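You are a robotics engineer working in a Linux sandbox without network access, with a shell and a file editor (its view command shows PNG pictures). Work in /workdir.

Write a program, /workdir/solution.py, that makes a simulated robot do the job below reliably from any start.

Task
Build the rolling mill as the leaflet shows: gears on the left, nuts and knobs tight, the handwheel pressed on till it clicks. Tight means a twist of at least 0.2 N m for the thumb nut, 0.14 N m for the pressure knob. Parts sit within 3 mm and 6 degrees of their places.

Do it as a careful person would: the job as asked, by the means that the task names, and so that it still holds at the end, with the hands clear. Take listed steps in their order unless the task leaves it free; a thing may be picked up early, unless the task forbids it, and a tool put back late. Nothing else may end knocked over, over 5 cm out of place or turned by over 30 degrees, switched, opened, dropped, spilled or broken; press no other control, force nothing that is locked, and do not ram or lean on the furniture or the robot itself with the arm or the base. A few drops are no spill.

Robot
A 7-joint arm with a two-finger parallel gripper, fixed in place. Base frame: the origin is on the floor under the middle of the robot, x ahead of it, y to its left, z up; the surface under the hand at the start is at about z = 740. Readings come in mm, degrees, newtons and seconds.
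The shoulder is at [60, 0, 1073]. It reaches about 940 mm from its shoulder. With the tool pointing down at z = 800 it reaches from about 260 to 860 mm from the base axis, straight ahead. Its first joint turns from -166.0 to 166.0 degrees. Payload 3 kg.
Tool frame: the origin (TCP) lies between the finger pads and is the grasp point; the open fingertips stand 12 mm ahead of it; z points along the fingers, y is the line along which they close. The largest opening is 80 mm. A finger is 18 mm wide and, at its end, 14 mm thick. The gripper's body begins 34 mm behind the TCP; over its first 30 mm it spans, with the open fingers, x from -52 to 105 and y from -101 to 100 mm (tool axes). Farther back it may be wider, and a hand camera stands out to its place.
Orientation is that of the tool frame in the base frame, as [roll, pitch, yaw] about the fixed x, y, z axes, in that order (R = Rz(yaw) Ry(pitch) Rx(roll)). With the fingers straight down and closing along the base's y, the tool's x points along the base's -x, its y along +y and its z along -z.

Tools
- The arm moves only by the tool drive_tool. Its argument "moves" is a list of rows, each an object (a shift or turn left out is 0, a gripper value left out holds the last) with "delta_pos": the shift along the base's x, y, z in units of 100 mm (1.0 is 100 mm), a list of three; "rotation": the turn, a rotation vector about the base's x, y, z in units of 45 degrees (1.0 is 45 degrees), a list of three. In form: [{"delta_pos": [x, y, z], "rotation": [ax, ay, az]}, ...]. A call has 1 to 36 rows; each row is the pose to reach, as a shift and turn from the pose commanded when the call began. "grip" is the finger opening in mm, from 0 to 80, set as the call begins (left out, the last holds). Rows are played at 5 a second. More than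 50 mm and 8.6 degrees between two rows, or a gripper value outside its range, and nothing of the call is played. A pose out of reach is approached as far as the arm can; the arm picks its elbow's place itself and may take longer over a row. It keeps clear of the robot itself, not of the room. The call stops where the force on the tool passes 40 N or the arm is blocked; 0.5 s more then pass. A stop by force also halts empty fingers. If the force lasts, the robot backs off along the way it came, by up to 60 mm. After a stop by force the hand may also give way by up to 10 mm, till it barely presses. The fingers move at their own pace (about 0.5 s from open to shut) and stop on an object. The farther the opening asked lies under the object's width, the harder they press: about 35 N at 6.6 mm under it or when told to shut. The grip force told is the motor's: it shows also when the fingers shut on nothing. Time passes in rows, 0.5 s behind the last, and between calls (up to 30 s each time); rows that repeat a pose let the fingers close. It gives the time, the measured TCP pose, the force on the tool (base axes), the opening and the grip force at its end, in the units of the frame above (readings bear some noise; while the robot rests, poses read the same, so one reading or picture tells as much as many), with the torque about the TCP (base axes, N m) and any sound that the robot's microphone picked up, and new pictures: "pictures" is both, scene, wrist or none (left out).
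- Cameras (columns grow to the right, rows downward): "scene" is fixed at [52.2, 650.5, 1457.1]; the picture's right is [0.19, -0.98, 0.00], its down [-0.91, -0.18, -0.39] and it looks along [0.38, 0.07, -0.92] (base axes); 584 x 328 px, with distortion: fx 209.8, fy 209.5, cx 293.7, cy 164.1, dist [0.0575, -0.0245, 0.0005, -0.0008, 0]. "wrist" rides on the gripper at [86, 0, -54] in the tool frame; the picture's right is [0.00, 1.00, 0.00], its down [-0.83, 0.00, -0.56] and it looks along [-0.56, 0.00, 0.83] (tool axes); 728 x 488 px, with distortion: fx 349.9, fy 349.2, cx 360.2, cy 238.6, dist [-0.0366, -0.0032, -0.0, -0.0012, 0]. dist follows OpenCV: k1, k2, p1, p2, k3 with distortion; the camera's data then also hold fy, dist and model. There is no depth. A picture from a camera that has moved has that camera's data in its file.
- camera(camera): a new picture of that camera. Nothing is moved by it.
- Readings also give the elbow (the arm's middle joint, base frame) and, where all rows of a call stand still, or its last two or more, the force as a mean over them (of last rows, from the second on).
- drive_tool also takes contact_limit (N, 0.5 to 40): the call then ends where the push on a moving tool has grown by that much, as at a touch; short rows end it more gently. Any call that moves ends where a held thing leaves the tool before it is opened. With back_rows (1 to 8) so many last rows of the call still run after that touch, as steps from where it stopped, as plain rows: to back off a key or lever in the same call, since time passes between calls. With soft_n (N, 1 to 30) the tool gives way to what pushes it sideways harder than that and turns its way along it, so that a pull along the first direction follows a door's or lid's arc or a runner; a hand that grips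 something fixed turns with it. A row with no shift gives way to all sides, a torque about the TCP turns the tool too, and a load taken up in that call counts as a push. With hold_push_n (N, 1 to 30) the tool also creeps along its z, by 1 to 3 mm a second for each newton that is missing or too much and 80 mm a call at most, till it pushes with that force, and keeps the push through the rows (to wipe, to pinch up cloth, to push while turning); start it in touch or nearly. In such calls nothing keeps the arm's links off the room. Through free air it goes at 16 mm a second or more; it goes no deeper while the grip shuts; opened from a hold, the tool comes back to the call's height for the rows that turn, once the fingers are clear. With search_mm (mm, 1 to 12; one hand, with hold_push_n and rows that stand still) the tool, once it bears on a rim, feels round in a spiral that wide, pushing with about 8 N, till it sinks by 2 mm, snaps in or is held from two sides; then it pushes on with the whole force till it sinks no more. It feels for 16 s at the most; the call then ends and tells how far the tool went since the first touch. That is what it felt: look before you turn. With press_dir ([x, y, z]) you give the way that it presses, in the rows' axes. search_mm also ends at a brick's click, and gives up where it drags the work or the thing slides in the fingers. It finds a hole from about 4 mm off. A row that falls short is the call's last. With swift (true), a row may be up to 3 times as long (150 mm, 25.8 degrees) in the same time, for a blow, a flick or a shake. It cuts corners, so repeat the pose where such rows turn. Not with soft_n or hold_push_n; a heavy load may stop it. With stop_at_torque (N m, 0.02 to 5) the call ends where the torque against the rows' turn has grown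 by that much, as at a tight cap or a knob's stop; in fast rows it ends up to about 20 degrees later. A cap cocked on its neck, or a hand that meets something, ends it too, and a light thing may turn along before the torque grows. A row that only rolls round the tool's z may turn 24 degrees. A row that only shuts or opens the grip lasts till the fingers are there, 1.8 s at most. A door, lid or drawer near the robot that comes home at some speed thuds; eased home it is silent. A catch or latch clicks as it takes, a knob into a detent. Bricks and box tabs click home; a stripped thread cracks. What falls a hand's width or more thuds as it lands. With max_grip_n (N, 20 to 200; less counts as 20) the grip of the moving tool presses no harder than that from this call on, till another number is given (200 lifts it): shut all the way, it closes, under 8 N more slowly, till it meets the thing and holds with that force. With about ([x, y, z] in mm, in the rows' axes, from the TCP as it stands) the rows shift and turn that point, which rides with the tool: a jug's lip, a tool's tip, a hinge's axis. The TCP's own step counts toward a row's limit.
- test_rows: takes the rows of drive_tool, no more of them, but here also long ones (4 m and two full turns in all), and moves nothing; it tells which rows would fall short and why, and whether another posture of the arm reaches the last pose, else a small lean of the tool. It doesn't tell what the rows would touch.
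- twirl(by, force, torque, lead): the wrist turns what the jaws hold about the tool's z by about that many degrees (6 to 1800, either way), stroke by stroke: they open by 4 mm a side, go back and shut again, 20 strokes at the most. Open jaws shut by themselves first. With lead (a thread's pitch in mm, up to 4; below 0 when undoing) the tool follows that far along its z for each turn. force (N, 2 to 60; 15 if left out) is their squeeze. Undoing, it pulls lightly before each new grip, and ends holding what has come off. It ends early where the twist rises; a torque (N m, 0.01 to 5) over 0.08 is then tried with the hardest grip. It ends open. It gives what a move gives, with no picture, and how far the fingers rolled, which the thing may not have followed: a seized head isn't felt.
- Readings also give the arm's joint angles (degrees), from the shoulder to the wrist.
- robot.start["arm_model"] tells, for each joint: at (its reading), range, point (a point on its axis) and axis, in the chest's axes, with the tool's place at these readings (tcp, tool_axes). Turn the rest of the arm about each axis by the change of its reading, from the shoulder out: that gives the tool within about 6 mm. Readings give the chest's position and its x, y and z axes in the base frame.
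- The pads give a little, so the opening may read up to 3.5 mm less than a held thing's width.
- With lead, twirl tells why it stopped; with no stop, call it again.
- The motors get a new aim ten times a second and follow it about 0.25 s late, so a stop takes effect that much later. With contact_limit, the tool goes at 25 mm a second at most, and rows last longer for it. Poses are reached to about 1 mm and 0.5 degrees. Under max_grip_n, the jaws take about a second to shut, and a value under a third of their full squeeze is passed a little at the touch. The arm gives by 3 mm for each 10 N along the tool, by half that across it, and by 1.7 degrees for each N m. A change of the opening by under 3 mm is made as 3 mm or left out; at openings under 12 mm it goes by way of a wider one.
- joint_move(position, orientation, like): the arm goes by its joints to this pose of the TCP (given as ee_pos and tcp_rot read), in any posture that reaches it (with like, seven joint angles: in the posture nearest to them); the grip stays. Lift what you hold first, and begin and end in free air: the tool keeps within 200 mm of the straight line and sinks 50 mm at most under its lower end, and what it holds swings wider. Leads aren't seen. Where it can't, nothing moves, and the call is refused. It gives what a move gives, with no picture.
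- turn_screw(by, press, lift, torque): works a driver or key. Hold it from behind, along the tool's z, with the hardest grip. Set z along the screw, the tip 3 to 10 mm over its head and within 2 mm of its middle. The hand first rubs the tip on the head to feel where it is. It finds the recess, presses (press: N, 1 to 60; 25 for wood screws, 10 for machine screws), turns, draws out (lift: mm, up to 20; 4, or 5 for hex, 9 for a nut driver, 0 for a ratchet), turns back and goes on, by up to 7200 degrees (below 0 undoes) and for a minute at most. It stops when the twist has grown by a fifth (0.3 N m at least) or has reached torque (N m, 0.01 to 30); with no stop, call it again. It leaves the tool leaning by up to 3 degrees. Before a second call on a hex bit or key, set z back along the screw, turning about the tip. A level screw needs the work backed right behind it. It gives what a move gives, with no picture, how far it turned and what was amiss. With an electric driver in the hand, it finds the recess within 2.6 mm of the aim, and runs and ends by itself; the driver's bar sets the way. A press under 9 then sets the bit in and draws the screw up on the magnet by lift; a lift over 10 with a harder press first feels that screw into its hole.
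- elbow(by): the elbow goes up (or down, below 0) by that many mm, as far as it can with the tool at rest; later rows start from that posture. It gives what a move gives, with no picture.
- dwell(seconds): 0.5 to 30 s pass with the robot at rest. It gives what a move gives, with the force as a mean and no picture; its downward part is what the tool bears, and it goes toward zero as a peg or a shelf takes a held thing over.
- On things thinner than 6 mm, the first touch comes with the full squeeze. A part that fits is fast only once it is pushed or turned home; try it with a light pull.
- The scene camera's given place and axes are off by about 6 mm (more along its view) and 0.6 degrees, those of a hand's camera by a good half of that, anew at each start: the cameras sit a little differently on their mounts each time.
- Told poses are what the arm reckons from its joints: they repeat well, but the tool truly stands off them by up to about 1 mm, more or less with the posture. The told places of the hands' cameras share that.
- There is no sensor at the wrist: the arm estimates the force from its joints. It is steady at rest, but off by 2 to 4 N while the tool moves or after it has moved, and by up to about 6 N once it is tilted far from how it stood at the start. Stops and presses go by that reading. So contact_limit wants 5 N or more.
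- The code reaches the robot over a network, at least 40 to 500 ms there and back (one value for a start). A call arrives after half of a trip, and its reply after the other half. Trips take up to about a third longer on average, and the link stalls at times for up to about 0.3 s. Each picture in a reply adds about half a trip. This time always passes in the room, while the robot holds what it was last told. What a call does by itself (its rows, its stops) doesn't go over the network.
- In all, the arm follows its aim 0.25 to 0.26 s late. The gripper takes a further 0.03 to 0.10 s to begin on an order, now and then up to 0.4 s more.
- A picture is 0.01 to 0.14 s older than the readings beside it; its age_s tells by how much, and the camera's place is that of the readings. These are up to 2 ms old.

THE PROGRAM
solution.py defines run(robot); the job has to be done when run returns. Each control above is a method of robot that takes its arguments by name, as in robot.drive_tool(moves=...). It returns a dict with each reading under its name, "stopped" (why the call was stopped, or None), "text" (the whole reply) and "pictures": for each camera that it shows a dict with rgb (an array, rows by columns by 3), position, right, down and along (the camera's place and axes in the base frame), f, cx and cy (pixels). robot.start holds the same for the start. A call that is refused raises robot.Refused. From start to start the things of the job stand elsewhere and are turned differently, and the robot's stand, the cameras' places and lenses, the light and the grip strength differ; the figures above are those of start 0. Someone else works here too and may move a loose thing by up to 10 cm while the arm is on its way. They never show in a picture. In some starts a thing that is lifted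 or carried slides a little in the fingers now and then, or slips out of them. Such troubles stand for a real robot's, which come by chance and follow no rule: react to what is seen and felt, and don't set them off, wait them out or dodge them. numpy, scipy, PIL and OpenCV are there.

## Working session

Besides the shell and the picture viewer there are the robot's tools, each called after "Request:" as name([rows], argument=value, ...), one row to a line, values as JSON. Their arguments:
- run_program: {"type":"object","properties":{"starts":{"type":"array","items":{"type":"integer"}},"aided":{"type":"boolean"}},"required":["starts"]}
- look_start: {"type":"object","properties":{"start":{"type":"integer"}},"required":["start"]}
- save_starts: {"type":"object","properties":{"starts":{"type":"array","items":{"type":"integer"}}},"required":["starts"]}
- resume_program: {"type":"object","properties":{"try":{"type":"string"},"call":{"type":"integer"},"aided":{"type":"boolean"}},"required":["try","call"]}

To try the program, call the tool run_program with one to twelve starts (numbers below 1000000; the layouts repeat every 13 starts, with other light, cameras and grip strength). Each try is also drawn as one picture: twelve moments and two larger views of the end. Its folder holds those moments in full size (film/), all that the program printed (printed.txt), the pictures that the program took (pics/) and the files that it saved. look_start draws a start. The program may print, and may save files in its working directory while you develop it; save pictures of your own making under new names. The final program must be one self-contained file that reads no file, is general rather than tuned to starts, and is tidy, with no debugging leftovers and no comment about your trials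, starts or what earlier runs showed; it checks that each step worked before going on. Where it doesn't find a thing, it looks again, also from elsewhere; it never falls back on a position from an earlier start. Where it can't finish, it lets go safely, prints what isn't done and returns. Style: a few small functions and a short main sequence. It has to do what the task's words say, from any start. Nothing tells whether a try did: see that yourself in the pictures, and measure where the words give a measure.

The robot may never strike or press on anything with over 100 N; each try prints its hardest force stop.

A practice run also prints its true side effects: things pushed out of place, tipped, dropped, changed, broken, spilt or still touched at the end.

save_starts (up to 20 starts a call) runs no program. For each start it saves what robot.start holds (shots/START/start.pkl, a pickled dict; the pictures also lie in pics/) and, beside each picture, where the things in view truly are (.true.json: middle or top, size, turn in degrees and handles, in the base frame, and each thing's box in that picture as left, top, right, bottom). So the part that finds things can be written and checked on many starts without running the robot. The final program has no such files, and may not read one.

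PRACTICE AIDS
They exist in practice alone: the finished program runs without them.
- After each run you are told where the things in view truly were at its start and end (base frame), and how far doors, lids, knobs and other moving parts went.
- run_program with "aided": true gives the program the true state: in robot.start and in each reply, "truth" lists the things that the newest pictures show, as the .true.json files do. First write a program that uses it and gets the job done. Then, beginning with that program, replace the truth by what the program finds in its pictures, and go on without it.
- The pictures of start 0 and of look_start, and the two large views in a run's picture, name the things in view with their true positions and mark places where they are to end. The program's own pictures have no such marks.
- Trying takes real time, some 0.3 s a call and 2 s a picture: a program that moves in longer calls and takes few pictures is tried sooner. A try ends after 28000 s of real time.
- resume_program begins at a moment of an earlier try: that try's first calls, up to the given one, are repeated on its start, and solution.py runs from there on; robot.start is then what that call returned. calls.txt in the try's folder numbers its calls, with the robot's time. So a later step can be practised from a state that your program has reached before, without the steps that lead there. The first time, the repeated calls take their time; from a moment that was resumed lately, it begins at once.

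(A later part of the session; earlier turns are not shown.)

```bash
cd /workdir && cat > dev/geo.py <<'E'
import numpy as np, cv2, pickle, json
def ray(p,uv):
    uv=np.asarray(uv,float).reshape(-1,1,2)
    K=np.array([[p['f'],0,p['cx']],[0,p['fy'],p['cy']],[0,0,1]])
    n=cv2.undistortPoints(uv,K,np.asarray(p['dist'],float)).reshape(-1,2)
    return n[:,:1]*np.array(p['right'])+n[:,1:]*np.array(p['down'])+np.array(p['along'])
def hit(p,uv,z):
    d=ray(p,uv);o=np.array(p['position'])
    return o+d*((z-o[2])/d[:,2:])
def proj(p,X):
    X=np.asarray(X,float).reshape(-1,3)-p['position']
    c=X@np.array([p['right'],p['down'],p['along']]).T
    x,y=c[:,0]/c[:,2],c[:,1]/c[:,2];k1,k2,p1,p2,k3=p['dist'];r=x*x+y*y
    s=1+k1*r+k2*r*r+k3*r**3
    return np.c_[p['f']*(x*s+2*p1*x*y+p2*(r+2*x*x))+p['cx'],p['fy']*(y*s+p1*(r+2*y*y)+2*p2*x*y)+p['cy']]
E
python3 -c "
import sys;sys.path.insert(0,'dev')
from geo import *
s=pickle.load(open('shots/12/start.pkl','rb'));p=s['pictures']['wrist']
k=728/546
print(hit(p,np.array([[340,1563-1464],[423,1563-1464],[331,1625-1464],[273,1686-1464],[450,1686-1464]])*k,750))
"
```

```text
[[468.53345406  94.40238033 750.        ]
 [466.87430924 236.02354846 750.        ]
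 [588.65117437  94.53146114 750.        ]
 [748.26589076 -16.10284749 750.        ]
 [750.73725629 394.12970625 750.        ]]
```

```bash
cd /workdir && cat > dev/lib0.py <<'E'
import numpy as np, cv2, pickle
from scipy.spatial.transform import Rotation as Rot
CAM=np.array([86.,0,-54]); ALONG=np.array([-0.562,0,0.827])
def rz(a): return Rot.from_euler('z',a,degrees=True).as_matrix()
def ry(a): return Rot.from_euler('y',a,degrees=True).as_matrix()
def rx(a): return Rot.from_euler('x',a,degrees=True).as_matrix()
DOWN=np.diag([-1.,1,-1])
def tool(az,tilt=0):
    # az: direction in which the camera looks; tilt>0: fingers swing toward az
    return rz(az)@ry(-tilt)@DOWN
class Arm:
    def __init__(s,robot):
        s.r=robot; s.last=robot.start; s.sync(); s.shots=[]
    def sync(s):
        s.p=np.array(s.last['ee_pos'],float); s.R=Rot.from_euler('xyz',s.last['tcp_rot'],degrees=True).as_matrix()
    def go(s,p,R=None,step=45,hold=2,ang=8,**kw):
        R=s.R if R is None else R
        p=np.array(p,float)
        while True:
            rv=Rot.from_matrix(R@s.R.T).as_rotvec(degrees=True); d=p-s.p
            n=max(1,int(np.ceil(max(np.linalg.norm(d)/step,np.linalg.norm(rv)/ang))))
            m=min(n,36-hold)
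            rows=[dict(delta_pos=list(d*i/n/100),rotation=list(rv*i/n/45)) for i in range(1,m+1)]
            rows+=[rows[-1]]*hold
            s.last=s.r.drive_tool(moves=rows,**kw)
            s.p=s.p+d*m/n; s.R=Rot.from_rotvec(rv*m/n,degrees=True).as_matrix()@s.R
            if s.last['stopped']:
                print('STOP',s.last['stopped']); s.sync(); break
            if m==n: break
        return s.last
    def look(s,target,az,tilt,dist,name=''):
        R=tool(az,tilt); c=np.array(target,float)-R@ALONG*dist
        s.go(c-R@CAM,R,pictures='wrist')
        print(name,'err',np.round(np.array(s.last['ee_pos'])-s.p,1),s.last['ee_pos'],s.last['joint angles'])
        s.shots.append((name,s.last['pictures']['wrist'],s.last['ee_pos'],s.last['tcp_rot']))
    def save(s): pickle.dump(s.shots,open('shots.pkl','wb'))
E
cat dev/lib0.py > solution.py; cat >> solution.py <<'E'
def run(robot):
    a=Arm(robot)
    a.look([830,190,860],0,20,380,'leaf')
    print(a.last['text'])
    for z,x in ((930,855),(800,785)):
        for y in (330,240,150,50):
            a.look([x,y,z],0,25,200,'leaf')
    a.go([450,150,1050],tool(0))
    M=[528,165,790]
    for az,tilt,d in ((0,-34,300),(0,0,260),(0,20,260),(45,10,260),(90,10,260),(130,0,260),(60,0,300),(-45,10,260),(-90,10,260)):
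        a.look(M,az,tilt,d,'mill')
    a.save()
E
```

```text
(no output)
```

Request:
run_program(starts=[12], aided=true)

```text
start 12: the program ran to its end; ended at 40 s after 19 calls; force stops 0; side effects: none; picture: runs/003_start12/film.png
truly, at the start (base frame, mm): short bearing middle [647.0, 270.0, 749.0], turned 158.0 degrees; tall bearing middle [691.0, 187.0, 756.0], turned 56.0 degrees; black bearing middle [559.0, 369.0, 754.0], turned -90.0 degrees; short bearing middle [349.0, -161.0, 749.0], turned 108.0 degrees; tall bearing middle [350.0, -46.0, 756.0], turned -64.0 degrees; black bearing middle [707.0, 99.0, 754.0], turned -64.0 degrees; grooved roller middle [411.0, 376.0, 764.0], turned 1.0 degrees; plain roller middle [485.0, 369.0, 764.0], turned -176.0 degrees; mill bridge middle [609.0, 5.0, 756.0], turned -89.0 degrees; thumb nut middle [387.0, 134.0, 747.0], turned 126.0 degrees; pressure knob middle [520.0, -234.0, 752.0], turned -102.0 degrees; thumb nut middle [328.0, 163.0, 747.0], turned 57.0 degrees; pressure knob middle [714.0, -129.0, 752.0], turned 69.0 degrees; red handwheel middle [453.0, -39.0, 758.0], turned -89.0 degrees; screw holder middle [570.0, -140.0, 748.0], turned -90.0 degrees
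truly, at the end (base frame, mm): short bearing middle [647.0, 270.0, 749.0], turned 158.0 degrees; tall bearing middle [691.0, 187.0, 756.0], turned 56.0 degrees; black bearing middle [559.0, 369.0, 754.0], turned -90.0 degrees; short bearing middle [349.0, -161.0, 749.0], turned 108.0 degrees; tall bearing middle [350.0, -46.0, 756.0], turned -64.0 degrees; black bearing middle [707.0, 99.0, 754.0], turned -64.0 degrees; grooved roller middle [411.0, 376.0, 764.0], turned 1.0 degrees; plain roller middle [485.0, 369.0, 764.0], turned -176.0 degrees; mill bridge middle [609.0, 5.0, 756.0], turned -89.0 degrees; thumb nut middle [387.0, 134.0, 747.0], turned 126.0 degrees; pressure knob middle [520.0, -234.0, 752.0], turned -102.0 degrees; thumb nut middle [328.0, 163.0, 747.0], turned 57.0 degrees; pressure knob middle [714.0, -129.0, 752.0], turned 69.0 degrees; red handwheel middle [453.0, -39.0, 758.0], turned -89.0 degrees; roller rest middle [448.0, 373.0, 746.0], turned -86.0 degrees; leaflet middle [849.0, 188.0, 873.0], turned -91.0 degrees
leaf err [-0.   0.2 -0. ] [621.1, 190.2, 1060.9] [3.3, 0.4, 16.4, 125.8, -11.3, 35.6, 27.6]
time_s: 2.4
ee_pos: [621.1, 190.2, 1060.9]
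tcp_rot: [179.9, 19.9, -179.9]
contact_force: [-1.0, -1.1, 1.4]
mean force: [-0.53, -0.87, 1.81]
torque: [0.07, -0.08, 0.06]
finger_gap: 80.1
finger_force: 0.1
joint angles: [3.3, 0.4, 16.4, 125.8, -11.3, 35.6, 27.6]
elbow: [140.1, 28.0, 1388.9]
joints allow a turn about the tool's z of: [90.0, -230.0]
chest position: [0.1, 0.2, 1072.8]
chest axes: [[1.0, 0.0, 0.0], [0.0, 1.0, 0.0], [0.0, 0.0, 1.0]]
leaf err [-0.4 -0.2 -0.6] [783.6, 329.8, 1019.2] [16.0, 37.9, 13.4, 78.8, -27.3, 44.3, 41.6]
leaf err [-0.5 -0.2 -0.1] [783.5, 239.8, 1019.7] [7.7, 30.8, 13.8, 91.0, -24.3, 37.2, 34.8]
leaf err [-0.1  0.   0.3] [783.9, 150.0, 1020.1] [-0.5, 26.4, 14.3, 98.4, -20.2, 32.7, 25.8]
leaf err [-0.1 -0.1 -0.4] [783.9, 49.9, 1019.4] [-9.9, 24.1, 15.2, 102.7, -14.5, 29.8, 13.8]
leaf err [-0.3  0.3 -0.4] [713.7, 330.3, 889.4] [22.1, 37.0, 5.2, 99.4, -34.2, 24.7, 54.7]
leaf err [-0.3  0.5  0.2] [713.7, 240.5, 890.0] [14.6, 31.7, 4.8, 109.2, -33.7, 18.1, 48.5]
leaf err [-0.1 -0.1 -0.4] [713.9, 149.9, 889.4] [3.9, 28.6, 7.2, 115.8, -33.5, 13.3, 40.7]
leaf err [-0.5  0.1  0.1] [713.5, 50.1, 889.9] [-9.2, 26.9, 11.2, 120.0, -29.3, 9.8, 27.6]
mill err [-0.6  0.  -0.1] [567.5, 165.0, 997.0] [-8.7, 24.6, 27.4, 97.4, -0.2, 93.0, 19.7]
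mill err [-0.2 -0.2 -0.5] [467.7, 164.8, 950.5] [-8.2, -8.6, 30.7, 147.1, 6.9, 40.7, 17.0]
mill err [-0.2  0.2  0.5] [416.2, 165.2, 921.2] [-8.3, -17.5, 39.4, 168.0, 3.9, 8.6, 27.9]
mill err [ 0.5 -0.1 -0.2] [466.9, 103.3, 937.9] [12.5, -11.7, 1.5, 157.1, 12.7, 26.5, -41.8]
mill err [-0.5  0.1 -0.5] [527.5, 77.9, 937.6] [14.2, -0.8, -6.8, 142.0, 15.7, 38.7, -95.0]
mill err [0.2 0.3 0.2] [566.8, 119.2, 951.2] [16.7, 4.9, -3.5, 131.8, 0.4, 43.3, -116.8]
mill err [ 0.2 -0.5 -0.1] [486.9, 93.0, 984.0] [13.9, -11.9, -1.7, 146.0, -0.1, 45.8, -47.6]
mill err [-0.1  0.1 -0.2] [466.3, 226.7, 937.9] [9.2, -2.8, 21.9, 144.5, -14.5, 36.6, 87.7]
mill err [-0.3  0.  -0.2] [527.7, 252.2, 937.9] [76.3, 14.4, -46.7, 126.1, 2.6, 49.1, 118.4]
```

```bash
cd /workdir && ls runs/003_start12 runs/003_start12/*/ | head -80; cat runs/003_start12/calls.txt | cut -c1-200 | head -5
```

```text
runs/003_start12:
calls.txt
film
film.png
pics
printed.txt
shots.pkl
solution.py

runs/003_start12/film/:
00_0s.png
01_6s.png
02_6s.png
03_11s.png
04_18s.png
05_18s.png
06_24s.png
07_24s.png
08_31s.png
09_37s.png
10_37s.png
11_40s.png

runs/003_start12/pics/:
000_scene.json
000_scene.png
000_wrist.json
000_wrist.png
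001_wrist.json
001_wrist.png
002_wrist.json
002_wrist.png
003_wrist.json
003_wrist.png
005_wrist.json
005_wrist.png
006_wrist.json
006_wrist.png
007_wrist.json
007_wrist.png
009_wrist.json
009_wrist.png
010_wrist.json
010_wrist.png
011_wrist.json
011_wrist.png
014_wrist.json
014_wrist.png
015_wrist.json
015_wrist.png
016_wrist.json
016_wrist.png
018_wrist.json
018_wrist.png
019_wrist.json
019_wrist.png
020_wrist.json
020_wrist.png
022_wrist.json
022_wrist.png
023_wrist.json
023_wrist.png
025_wrist.json
025_wrist.png
1 2.4 s drive_tool
2 4.4 s drive_tool
3 5.8 s drive_tool
4 7.2 s drive_tool
5 8.8 s drive_tool
```

View /workdir/runs/003_start12/film.png

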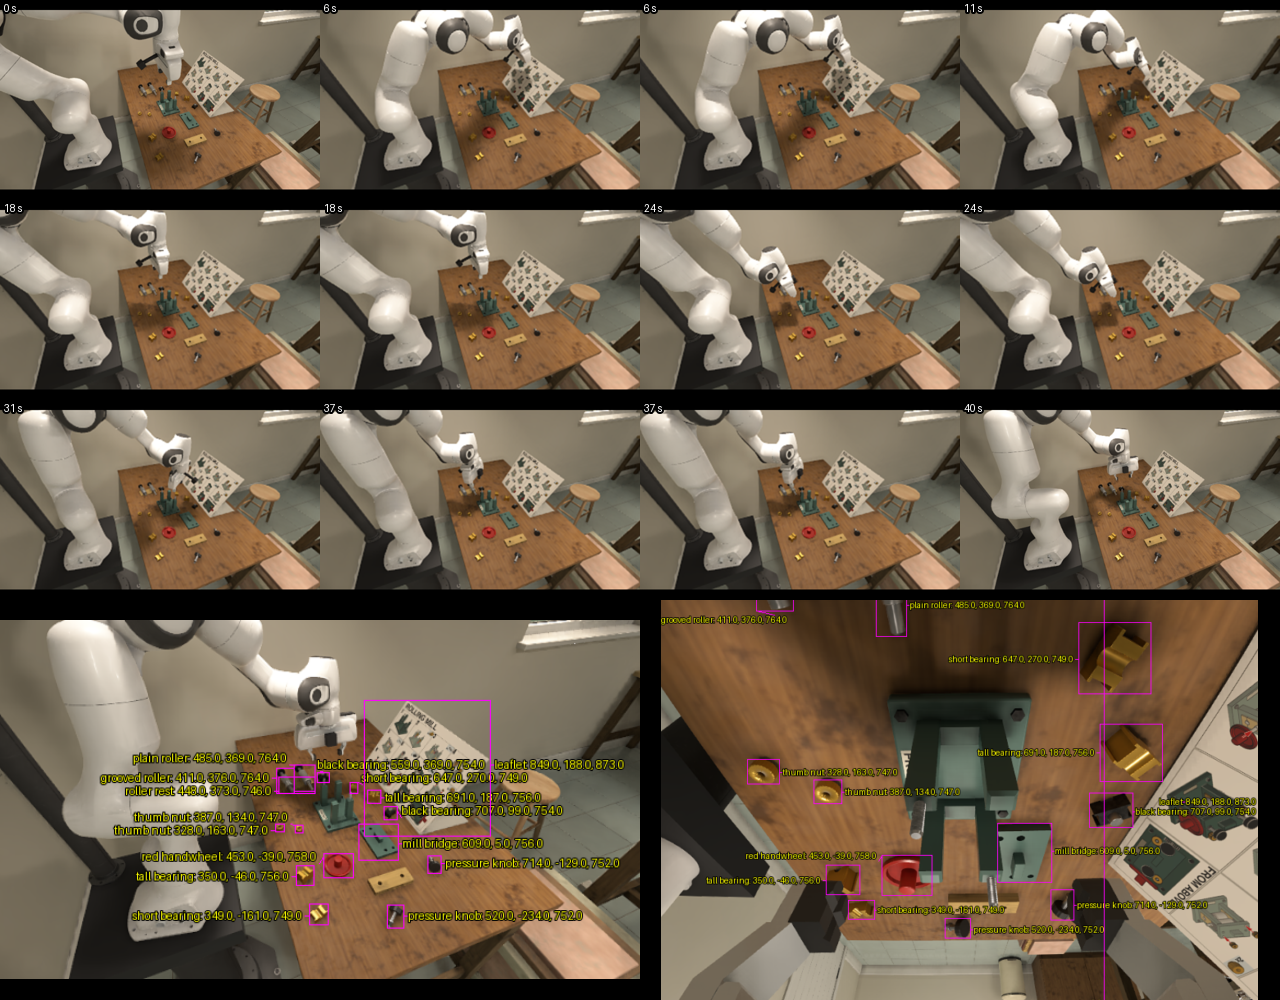

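```bash
cd /workdir && cat > dev/leaf.py <<'E'
import sys;sys.path.insert(0,'dev')
from geo import *
S=pickle.load(open('runs/003_start12/shots.pkl','rb'))
print(S[0][1].keys())
cv2.imwrite('dev/a.png',cv2.resize(S[0][1]['rgb'][::-1,::-1,::-1],None,fx=2,fy=2,interpolation=cv2.INTER_CUBIC))
ims=[s[1]['rgb'][::-1,::-1,::-1] for s in S[1:9]]
cv2.imwrite('dev/b.png',np.vstack([np.hstack(ims[0:2]),np.hstack(ims[2:4])]))
cv2.imwrite('dev/c.png',np.vstack([np.hstack(ims[4:6]),np.hstack(ims[6:8])]))
E
python3 dev/leaf.py
```

```text
dict_keys(['position', 'right', 'down', 'along', 'f', 'cx', 'cy', 'fy', 'dist', 'model', 'age_s', 'rgb'])
```

View /workdir/dev/a.png

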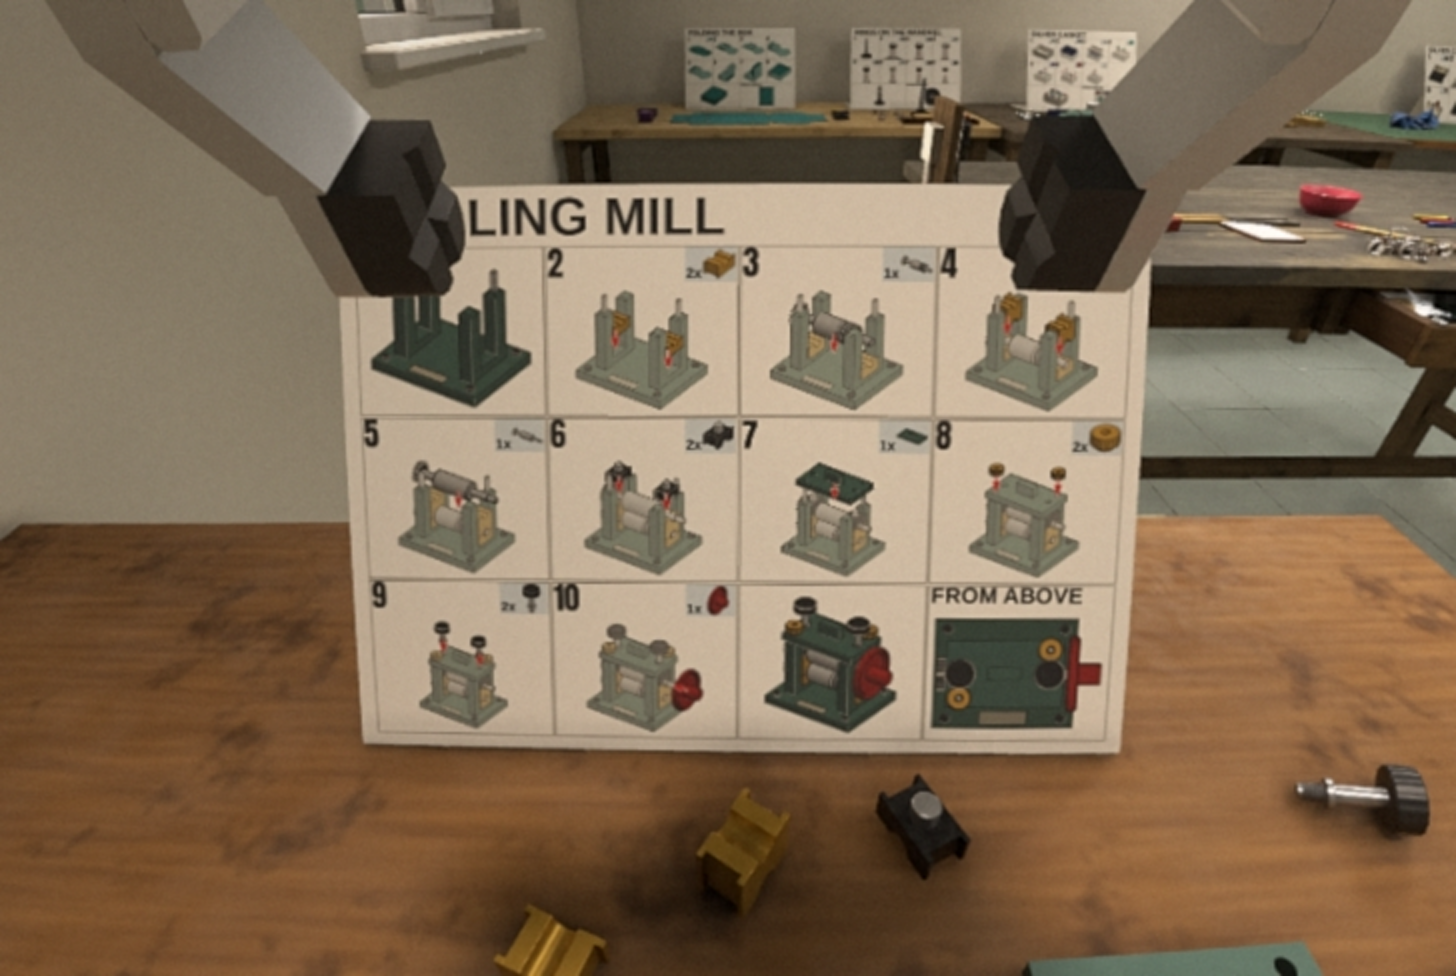

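View /workdir/dev/b.png

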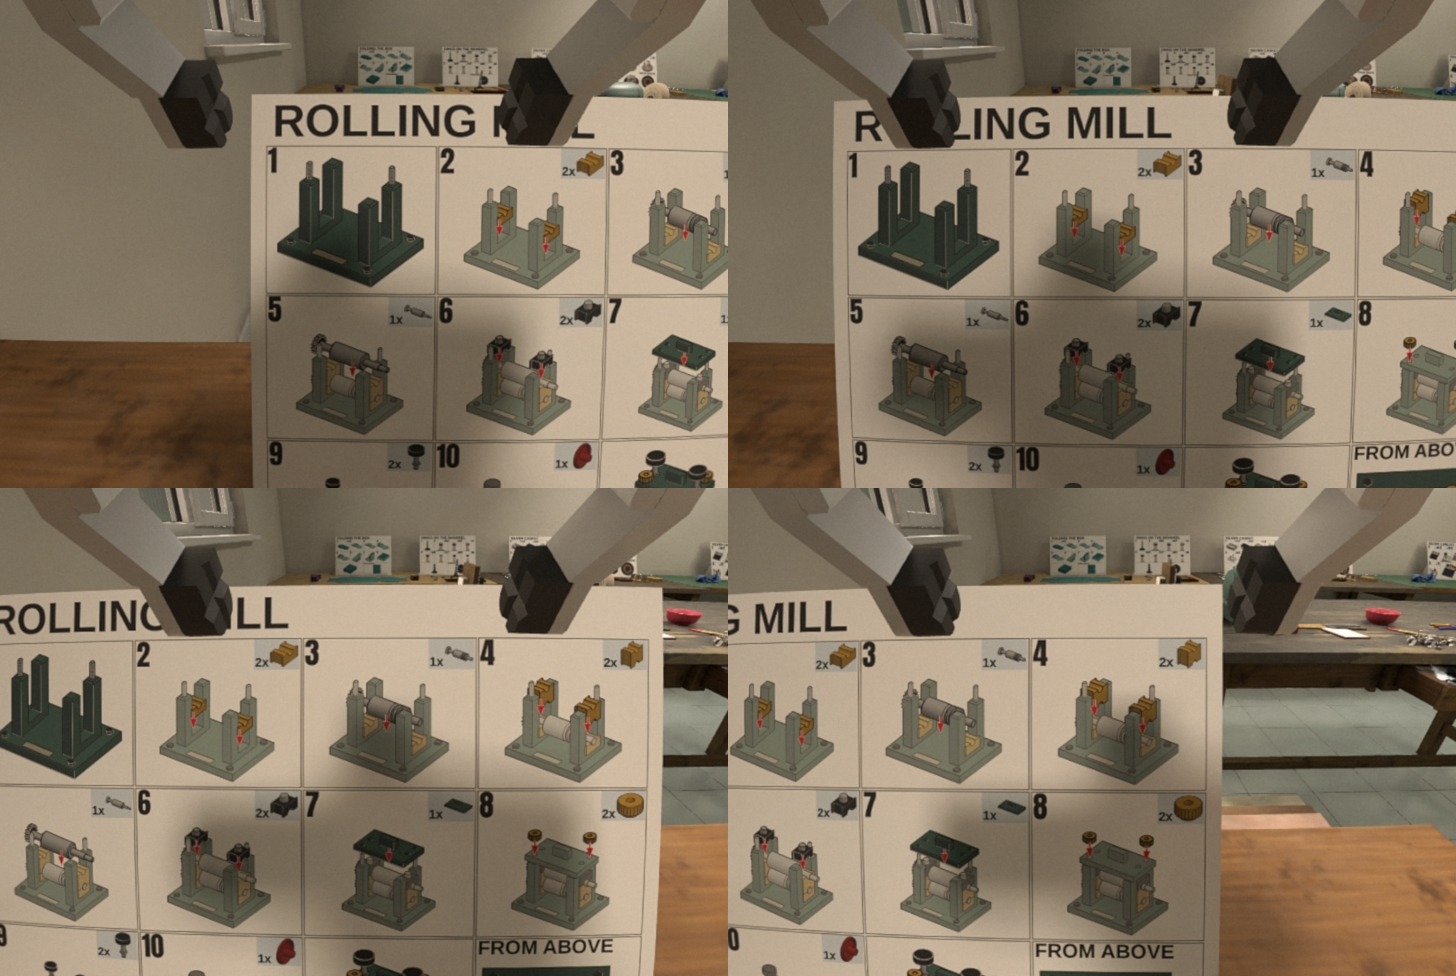

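View /workdir/dev/c.png

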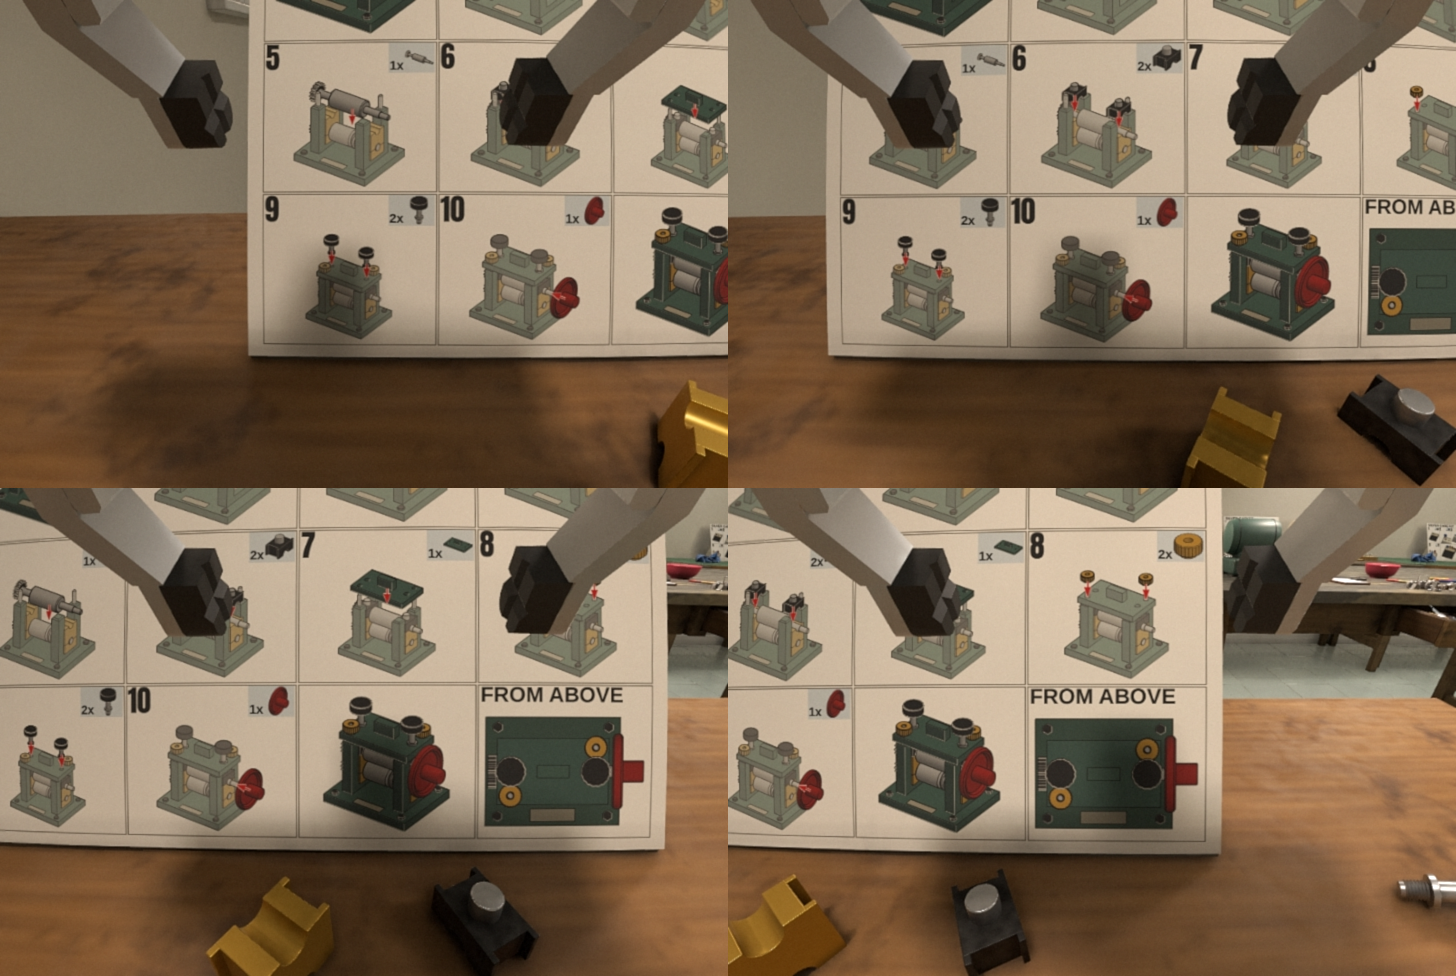

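```bash
cd /workdir && cat > dev/leaf.py <<'E'
import sys;sys.path.insert(0,'dev')
from geo import *
S=pickle.load(open('runs/003_start12/shots.pkl','rb'))
ims=[cv2.resize(s[1]['rgb'][::-1,::-1,::-1][90:400,200:530],None,fx=1.8,fy=1.8,interpolation=cv2.INTER_CUBIC) for s in S[9:]]
cv2.imwrite('dev/b.png',np.vstack([np.hstack(ims[0:3]),np.hstack(ims[3:6]),np.hstack(ims[6:9])]))
E
python3 dev/leaf.py
```

```text
(no output)
```

View /workdir/dev/b.png

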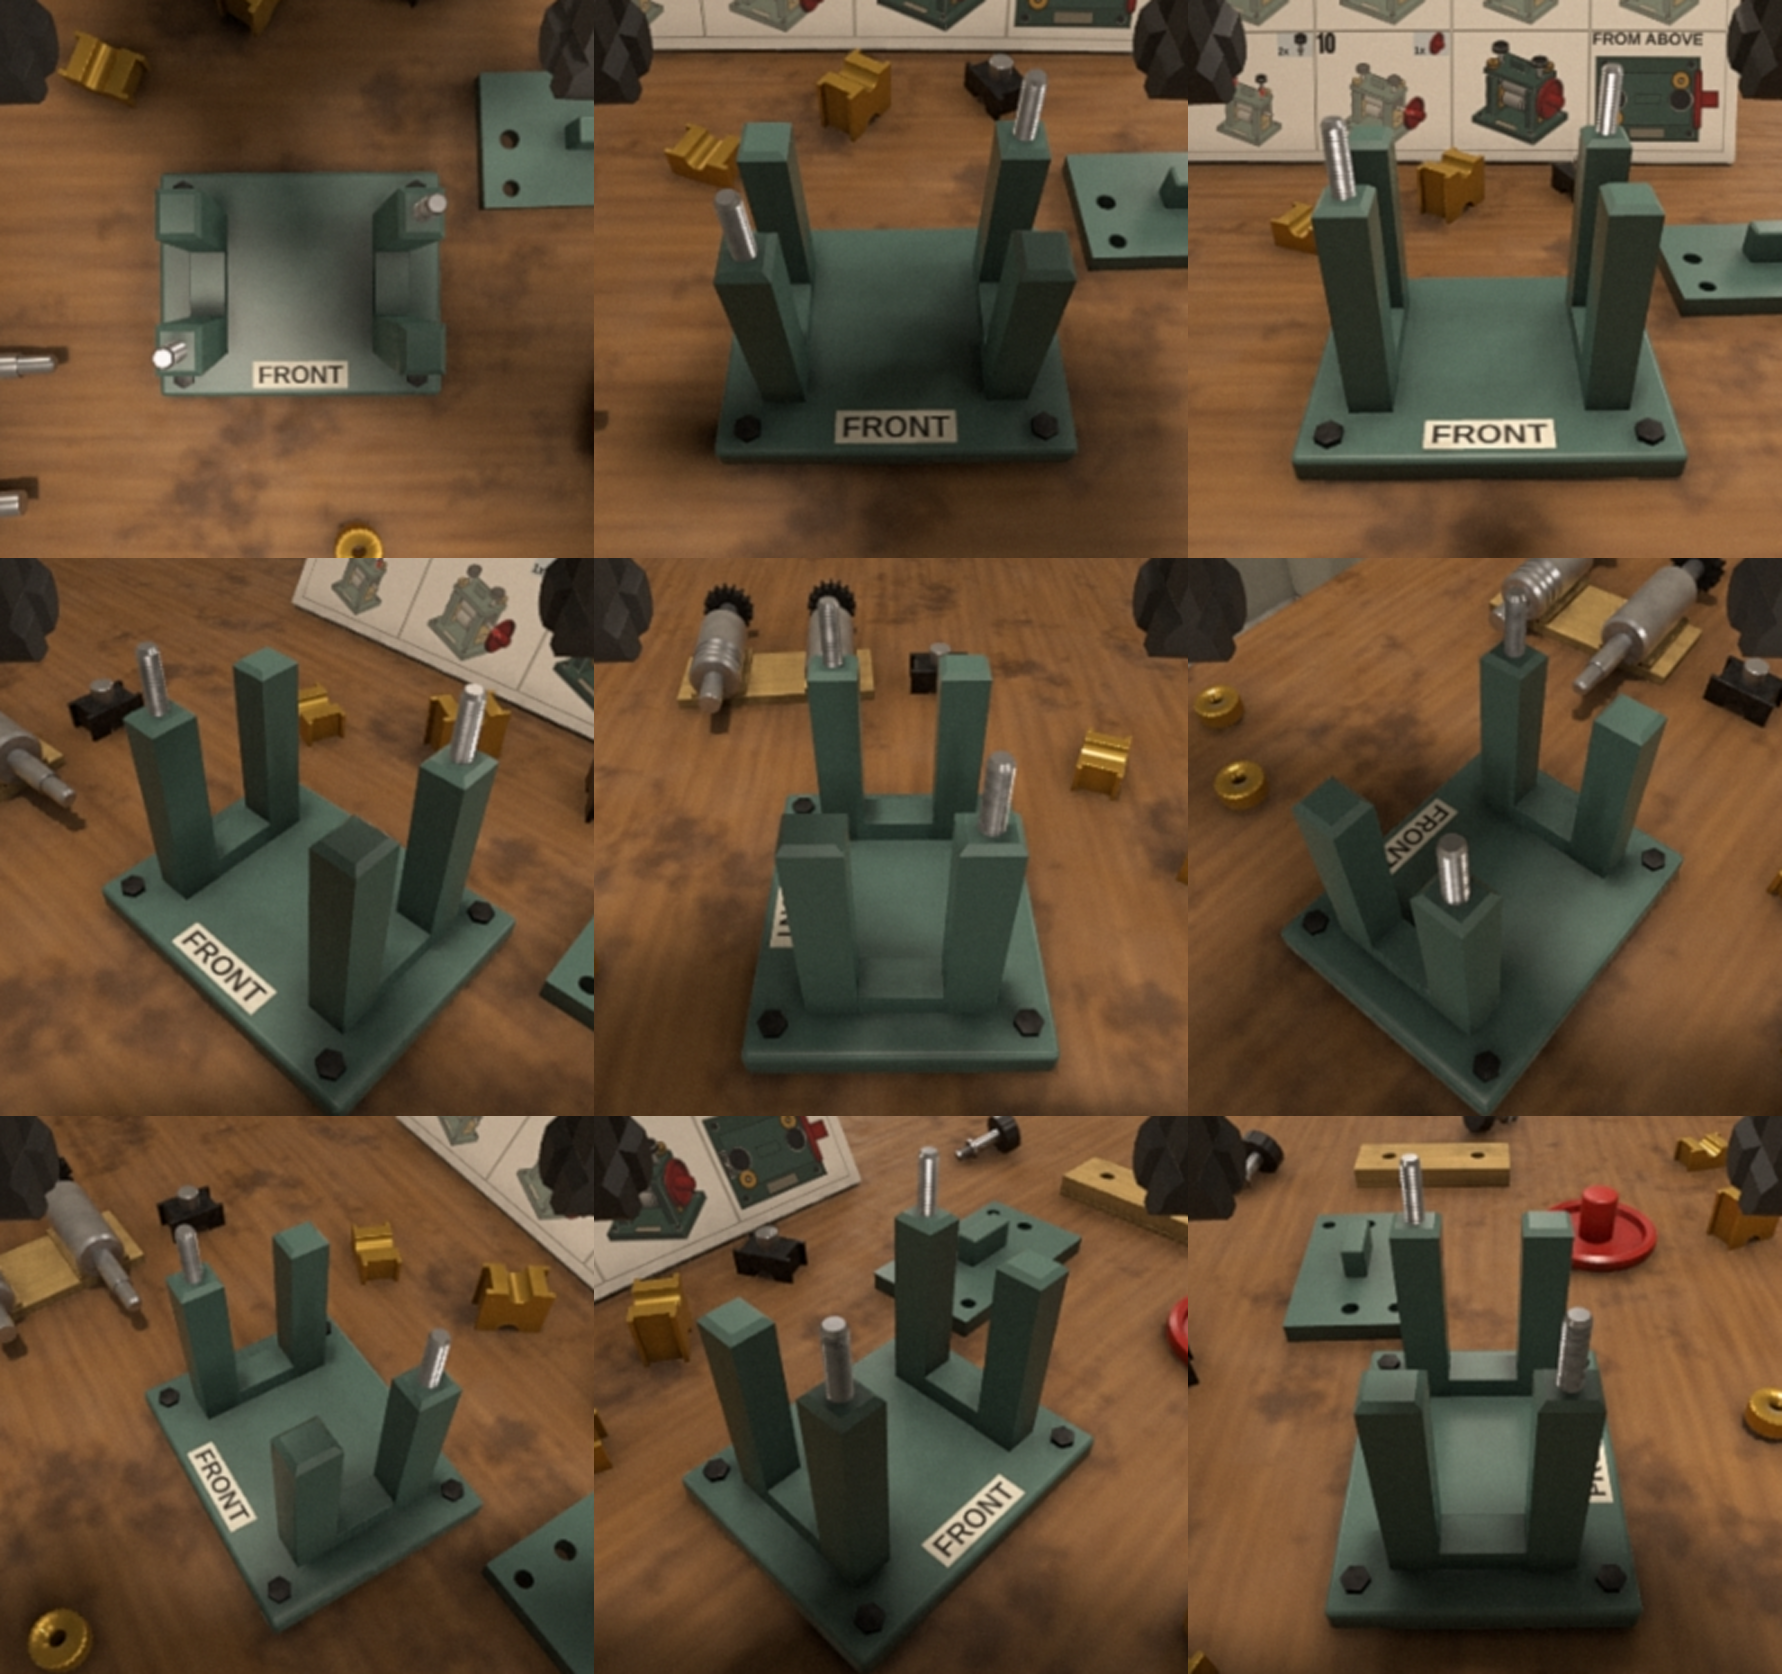

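```bash
cd /workdir && cat dev/lib0.py > solution.py; cat >> solution.py <<'E'
def run(robot):
    a=Arm(robot)
    T={'short':[349,-161,749],'tall':[350,-46,756],'black':[559,369,754],'groov':[411,376,764],'plain':[485,369,764],'bridge':[609,5,756],'nut':[387,134,747],'knob':[520,-234,752],'wheel':[453,-39,758],'holder':[570,-140,748],'knob2':[714,-129,752]}
    V={'short':[(18,-34,150),(18,0,150),(108,20,150),(18,15,150),(60,10,150)],
       'tall':[(26,-34,150),(26,0,150),(116,20,150),(-64,20,150),(70,10,150)],
       'knob':[(0,-34,150),(78,0,150),(-12,20,150),(-102,10,150),(30,10,150)],
       'holder':[(0,-34,180),(0,10,170),(90,10,170)],
       'wheel':[(0,-34,170),(0,0,160),(0,20,170),(90,20,170)],
       'bridge':[(0,-34,220),(0,10,180),(90,10,190),(45,10,190)],
       'nut':[(-90,-34,160),(90,0,150),(90,20,150)],
       'groov':[(0,-34,200),(0,0,180),(0,15,190),(-60,10,190)],
       'plain':[(0,-34,200),(0,0,180),(-75,10,210),(45,10,200)],
       'black':[(0,-34,150),(0,0,150),(0,15,150),(-60,15,150),(45,10,150)]}
    for k,vs in V.items():
        a.go([a.p[0],a.p[1],1000])
        for i,(az,tilt,d) in enumerate(vs):
            if i==0:
                R=tool(az,tilt); c=np.array(T[k],float)-R@ALONG*d-R@CAM
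                a.go([c[0],c[1],1000],R)
            a.look(T[k],az,tilt,d,k)
    a.save()
E
```

```text
(no output)
```

Request:
run_program(starts=[12], aided=true)

```text
start 12: the program ran to its end; ended at 165 s after 62 calls; force stops 0; side effects: none; picture: runs/004_start12/film.png
truly, at the start (base frame, mm): short bearing middle [647.0, 270.0, 749.0], turned 158.0 degrees; tall bearing middle [691.0, 187.0, 756.0], turned 56.0 degrees; black bearing middle [559.0, 369.0, 754.0], turned -90.0 degrees; short bearing middle [349.0, -161.0, 749.0], turned 108.0 degrees; tall bearing middle [350.0, -46.0, 756.0], turned -64.0 degrees; black bearing middle [707.0, 99.0, 754.0], turned -64.0 degrees; grooved roller middle [411.0, 376.0, 764.0], turned 1.0 degrees; plain roller middle [485.0, 369.0, 764.0], turned -176.0 degrees; mill bridge middle [609.0, 5.0, 756.0], turned -89.0 degrees; thumb nut middle [387.0, 134.0, 747.0], turned 126.0 degrees; pressure knob middle [520.0, -234.0, 752.0], turned -102.0 degrees; thumb nut middle [328.0, 163.0, 747.0], turned 57.0 degrees; pressure knob middle [714.0, -129.0, 752.0], turned 69.0 degrees; red handwheel middle [453.0, -39.0, 758.0], turned -89.0 degrees; screw holder middle [570.0, -140.0, 748.0], turned -90.0 degrees
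truly, at the end (base frame, mm): short bearing middle [647.0, 270.0, 749.0], turned 158.0 degrees; tall bearing middle [691.0, 187.0, 756.0], turned 56.0 degrees; black bearing middle [652.0, 385.0, 754.0], turned -92.0 degrees; short bearing middle [349.0, -161.0, 749.0], turned 108.0 degrees; tall bearing middle [350.0, -46.0, 756.0], turned -64.0 degrees; black bearing middle [707.0, 99.0, 754.0], turned -64.0 degrees; grooved roller middle [411.0, 376.0, 764.0], turned 1.0 degrees; plain roller middle [485.0, 369.0, 764.0], turned -176.0 degrees; mill bridge middle [609.0, 5.0, 756.0], turned -89.0 degrees; thumb nut middle [387.0, 134.0, 747.0], turned 126.0 degrees; pressure knob middle [520.0, -234.0, 752.0], turned -102.0 degrees; thumb nut middle [328.0, 163.0, 747.0], turned 57.0 degrees; pressure knob middle [714.0, -129.0, 752.0], turned 69.0 degrees; red handwheel middle [453.0, -39.0, 758.0], turned -89.0 degrees; roller rest middle [448.0, 373.0, 746.0], turned -86.0 degrees; leaflet middle [849.0, 188.0, 873.0], turned -91.0 degrees
 [25.3, 53.7, -47.3, 91.0, 25.9, 84.7, -30.0]
holder err [0.1 0.3 0.1] [545.7, -139.7, 831.7] [33.3, 25.3, -43.4, 137.8, 55.4, 21.9, -57.3]
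holder err [-0.6 -0.2 -0.1] [569.4, -164.6, 831.5] [12.7, 26.6, -31.6, 125.6, 37.2, 40.5, -137.1]
wheel err [-0.1  0.  -0.2] [493.4, -39.0, 834.9] [27.8, 26.8, -32.2, 123.9, 11.3, 67.9, -13.4]
wheel err [-0.2  0.7 -0.3] [448.9, -38.3, 836.0] [31.7, 5.2, -35.2, 157.5, 9.7, 18.6, -12.5]
wheel err [ 0.1  0.5 -0.1] [414.5, -38.5, 836.0] [87.7, 22.0, -75.6, 159.9, 109.4, 16.5, -90.5]
wheel err [-0.2 -0.3  0.2] [452.8, -77.9, 836.3] [58.9, 26.0, -71.6, 146.9, 63.2, 51.4, -154.6]
bridge err [ 0.1  0.3 -0.1] [649.4, 5.3, 883.0] [45.5, 70.3, -71.7, 80.0, 50.5, 106.6, -29.1]
bridge err [0.1 0.3 0.3] [577.7, 5.3, 847.1] [80.8, 64.5, -77.6, 133.1, 87.0, 57.4, -51.1]
bridge err [-0.2 -0.1 -0.5] [608.8, -33.5, 853.5] [62.6, 58.7, -74.6, 120.8, 75.3, 70.0, -141.2]
bridge err [0.1 0.2 0.1] [582.0, -21.9, 854.1] [72.6, 59.9, -77.9, 130.5, 83.8, 63.8, -100.4]
nut err [-0.3  0.1 -0.1] [386.7, 93.6, 814.0] [98.3, 67.7, -82.0, 160.0, 106.0, 96.5, 27.5]
nut err [-0.1 -0.3 -0.8] [386.9, 135.4, 816.3] [124.9, 82.8, -80.9, 156.0, 95.2, 79.6, -121.1]
nut err [ 0.1 -0.1  0.4] [387.1, 111.5, 813.8] [112.0, 74.9, -82.4, 159.9, 105.3, 88.4, -139.3]
groov err [-0.   0.5 -0.3] [451.4, 376.5, 870.8] [96.4, 83.0, -87.3, 100.1, 81.6, 120.1, -3.8]
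groov err [0.2 0.3 0.2] [396.0, 376.3, 859.1] [129.0, 81.7, -86.5, 129.8, 85.9, 82.1, -0.4]
groov err [ 0.2  0.2 -0. ] [364.4, 376.2, 858.2] [134.3, 44.4, -71.4, 141.1, 62.5, 30.9, 14.3]
groov err [-0.2  0.2 -0.2] [391.6, 409.4, 861.8] [126.2, 58.6, -75.1, 124.7, 58.5, 58.6, 76.4]
plain err [-0.3 -0.3 -0.3] [525.1, 368.7, 870.8] [71.0, 53.4, -51.9, 87.5, 50.3, 95.7, 7.2]
plain err [-0.1  0.2 -0.1] [469.7, 369.2, 858.8] [105.1, 43.8, -64.4, 123.0, 54.7, 50.1, 6.5]
plain err [-0.6  0.3 -0.7] [470.9, 419.8, 875.6] [111.4, 61.9, -73.9, 110.8, 56.4, 66.0, 89.0]
plain err [-0.2  0.3 -0.6] [452.7, 337.2, 868.5] [106.5, 28.9, -61.1, 136.4, 55.7, 29.4, -43.8]
black err [ 0.5  0.3 -0.4] [600.1, 369.3, 810.7] [55.4, 68.4, -46.2, 63.0, 53.4, 99.5, 9.8]
black err [ 0.1 -0.3 -0.4] [560.8, 368.7, 823.6] [89.5, 56.8, -59.9, 106.4, 60.7, 56.2, 1.4]
black err [-0.1  0.1 -0.4] [542.4, 369.1, 821.7] [99.7, 56.7, -60.1, 117.0, 67.8, 36.7, -0.4]
black err [-0.4  0.1 -0.3] [550.4, 383.4, 821.8] [100.1, 70.9, -69.3, 104.0, 59.4, 60.2, 70.2]
black err [ 0.1  0.  -0.1] [551.7, 361.6, 823.2] [88.9, 47.9, -53.3, 115.6, 66.2, 39.5, -50.9]
```

```bash
cd /workdir && cat > dev/leaf.py <<'E'
import sys;sys.path.insert(0,'dev')
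from geo import *
S=pickle.load(open('runs/004_start12/shots.pkl','rb'))
print([(i,s[0]) for i,s in enumerate(S)])
def sheet(idx,name,w,k,n):
    ims=[cv2.resize(S[i][1]['rgb'][239-w:239+w,360-w:360+w][::-1,::-1,::-1],None,fx=k,fy=k,interpolation=cv2.INTER_CUBIC) for i in idx]
    ims=[(255*(im/255.)**0.75).astype(np.uint8) for im in ims]
    ims+= [np.zeros_like(ims[0])]*((-len(ims))%n)
    cv2.imwrite(name,np.vstack([np.hstack(ims[i:i+n]) for i in range(0,len(ims),n)]))
sheet(list(range(15))+[26,27,28],'dev/a.png',80,2,5)
sheet(range(15,26),'dev/b.png',140,1.4,4)
sheet(range(29,37),'dev/c.png',170,1.2,4)
E
python3 dev/leaf.py
```

```text
[(0, 'short'), (1, 'short'), (2, 'short'), (3, 'short'), (4, 'short'), (5, 'tall'), (6, 'tall'), (7, 'tall'), (8, 'tall'), (9, 'tall'), (10, 'knob'), (11, 'knob'), (12, 'knob'), (13, 'knob'), (14, 'knob'), (15, 'holder'), (16, 'holder'), (17, 'holder'), (18, 'wheel'), (19, 'wheel'), (20, 'wheel'), (21, 'wheel'), (22, 'bridge'), (23, 'bridge'), (24, 'bridge'), (25, 'bridge'), (26, 'nut'), (27, 'nut'), (28, 'nut'), (29, 'groov'), (30, 'groov'), (31, 'groov'), (32, 'groov'), (33, 'plain'), (34, 'plain'), (35, 'plain'), (36, 'plain'), (37, 'black'), (38, 'black'), (39, 'black'), (40, 'black'), (41, 'black')]
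```

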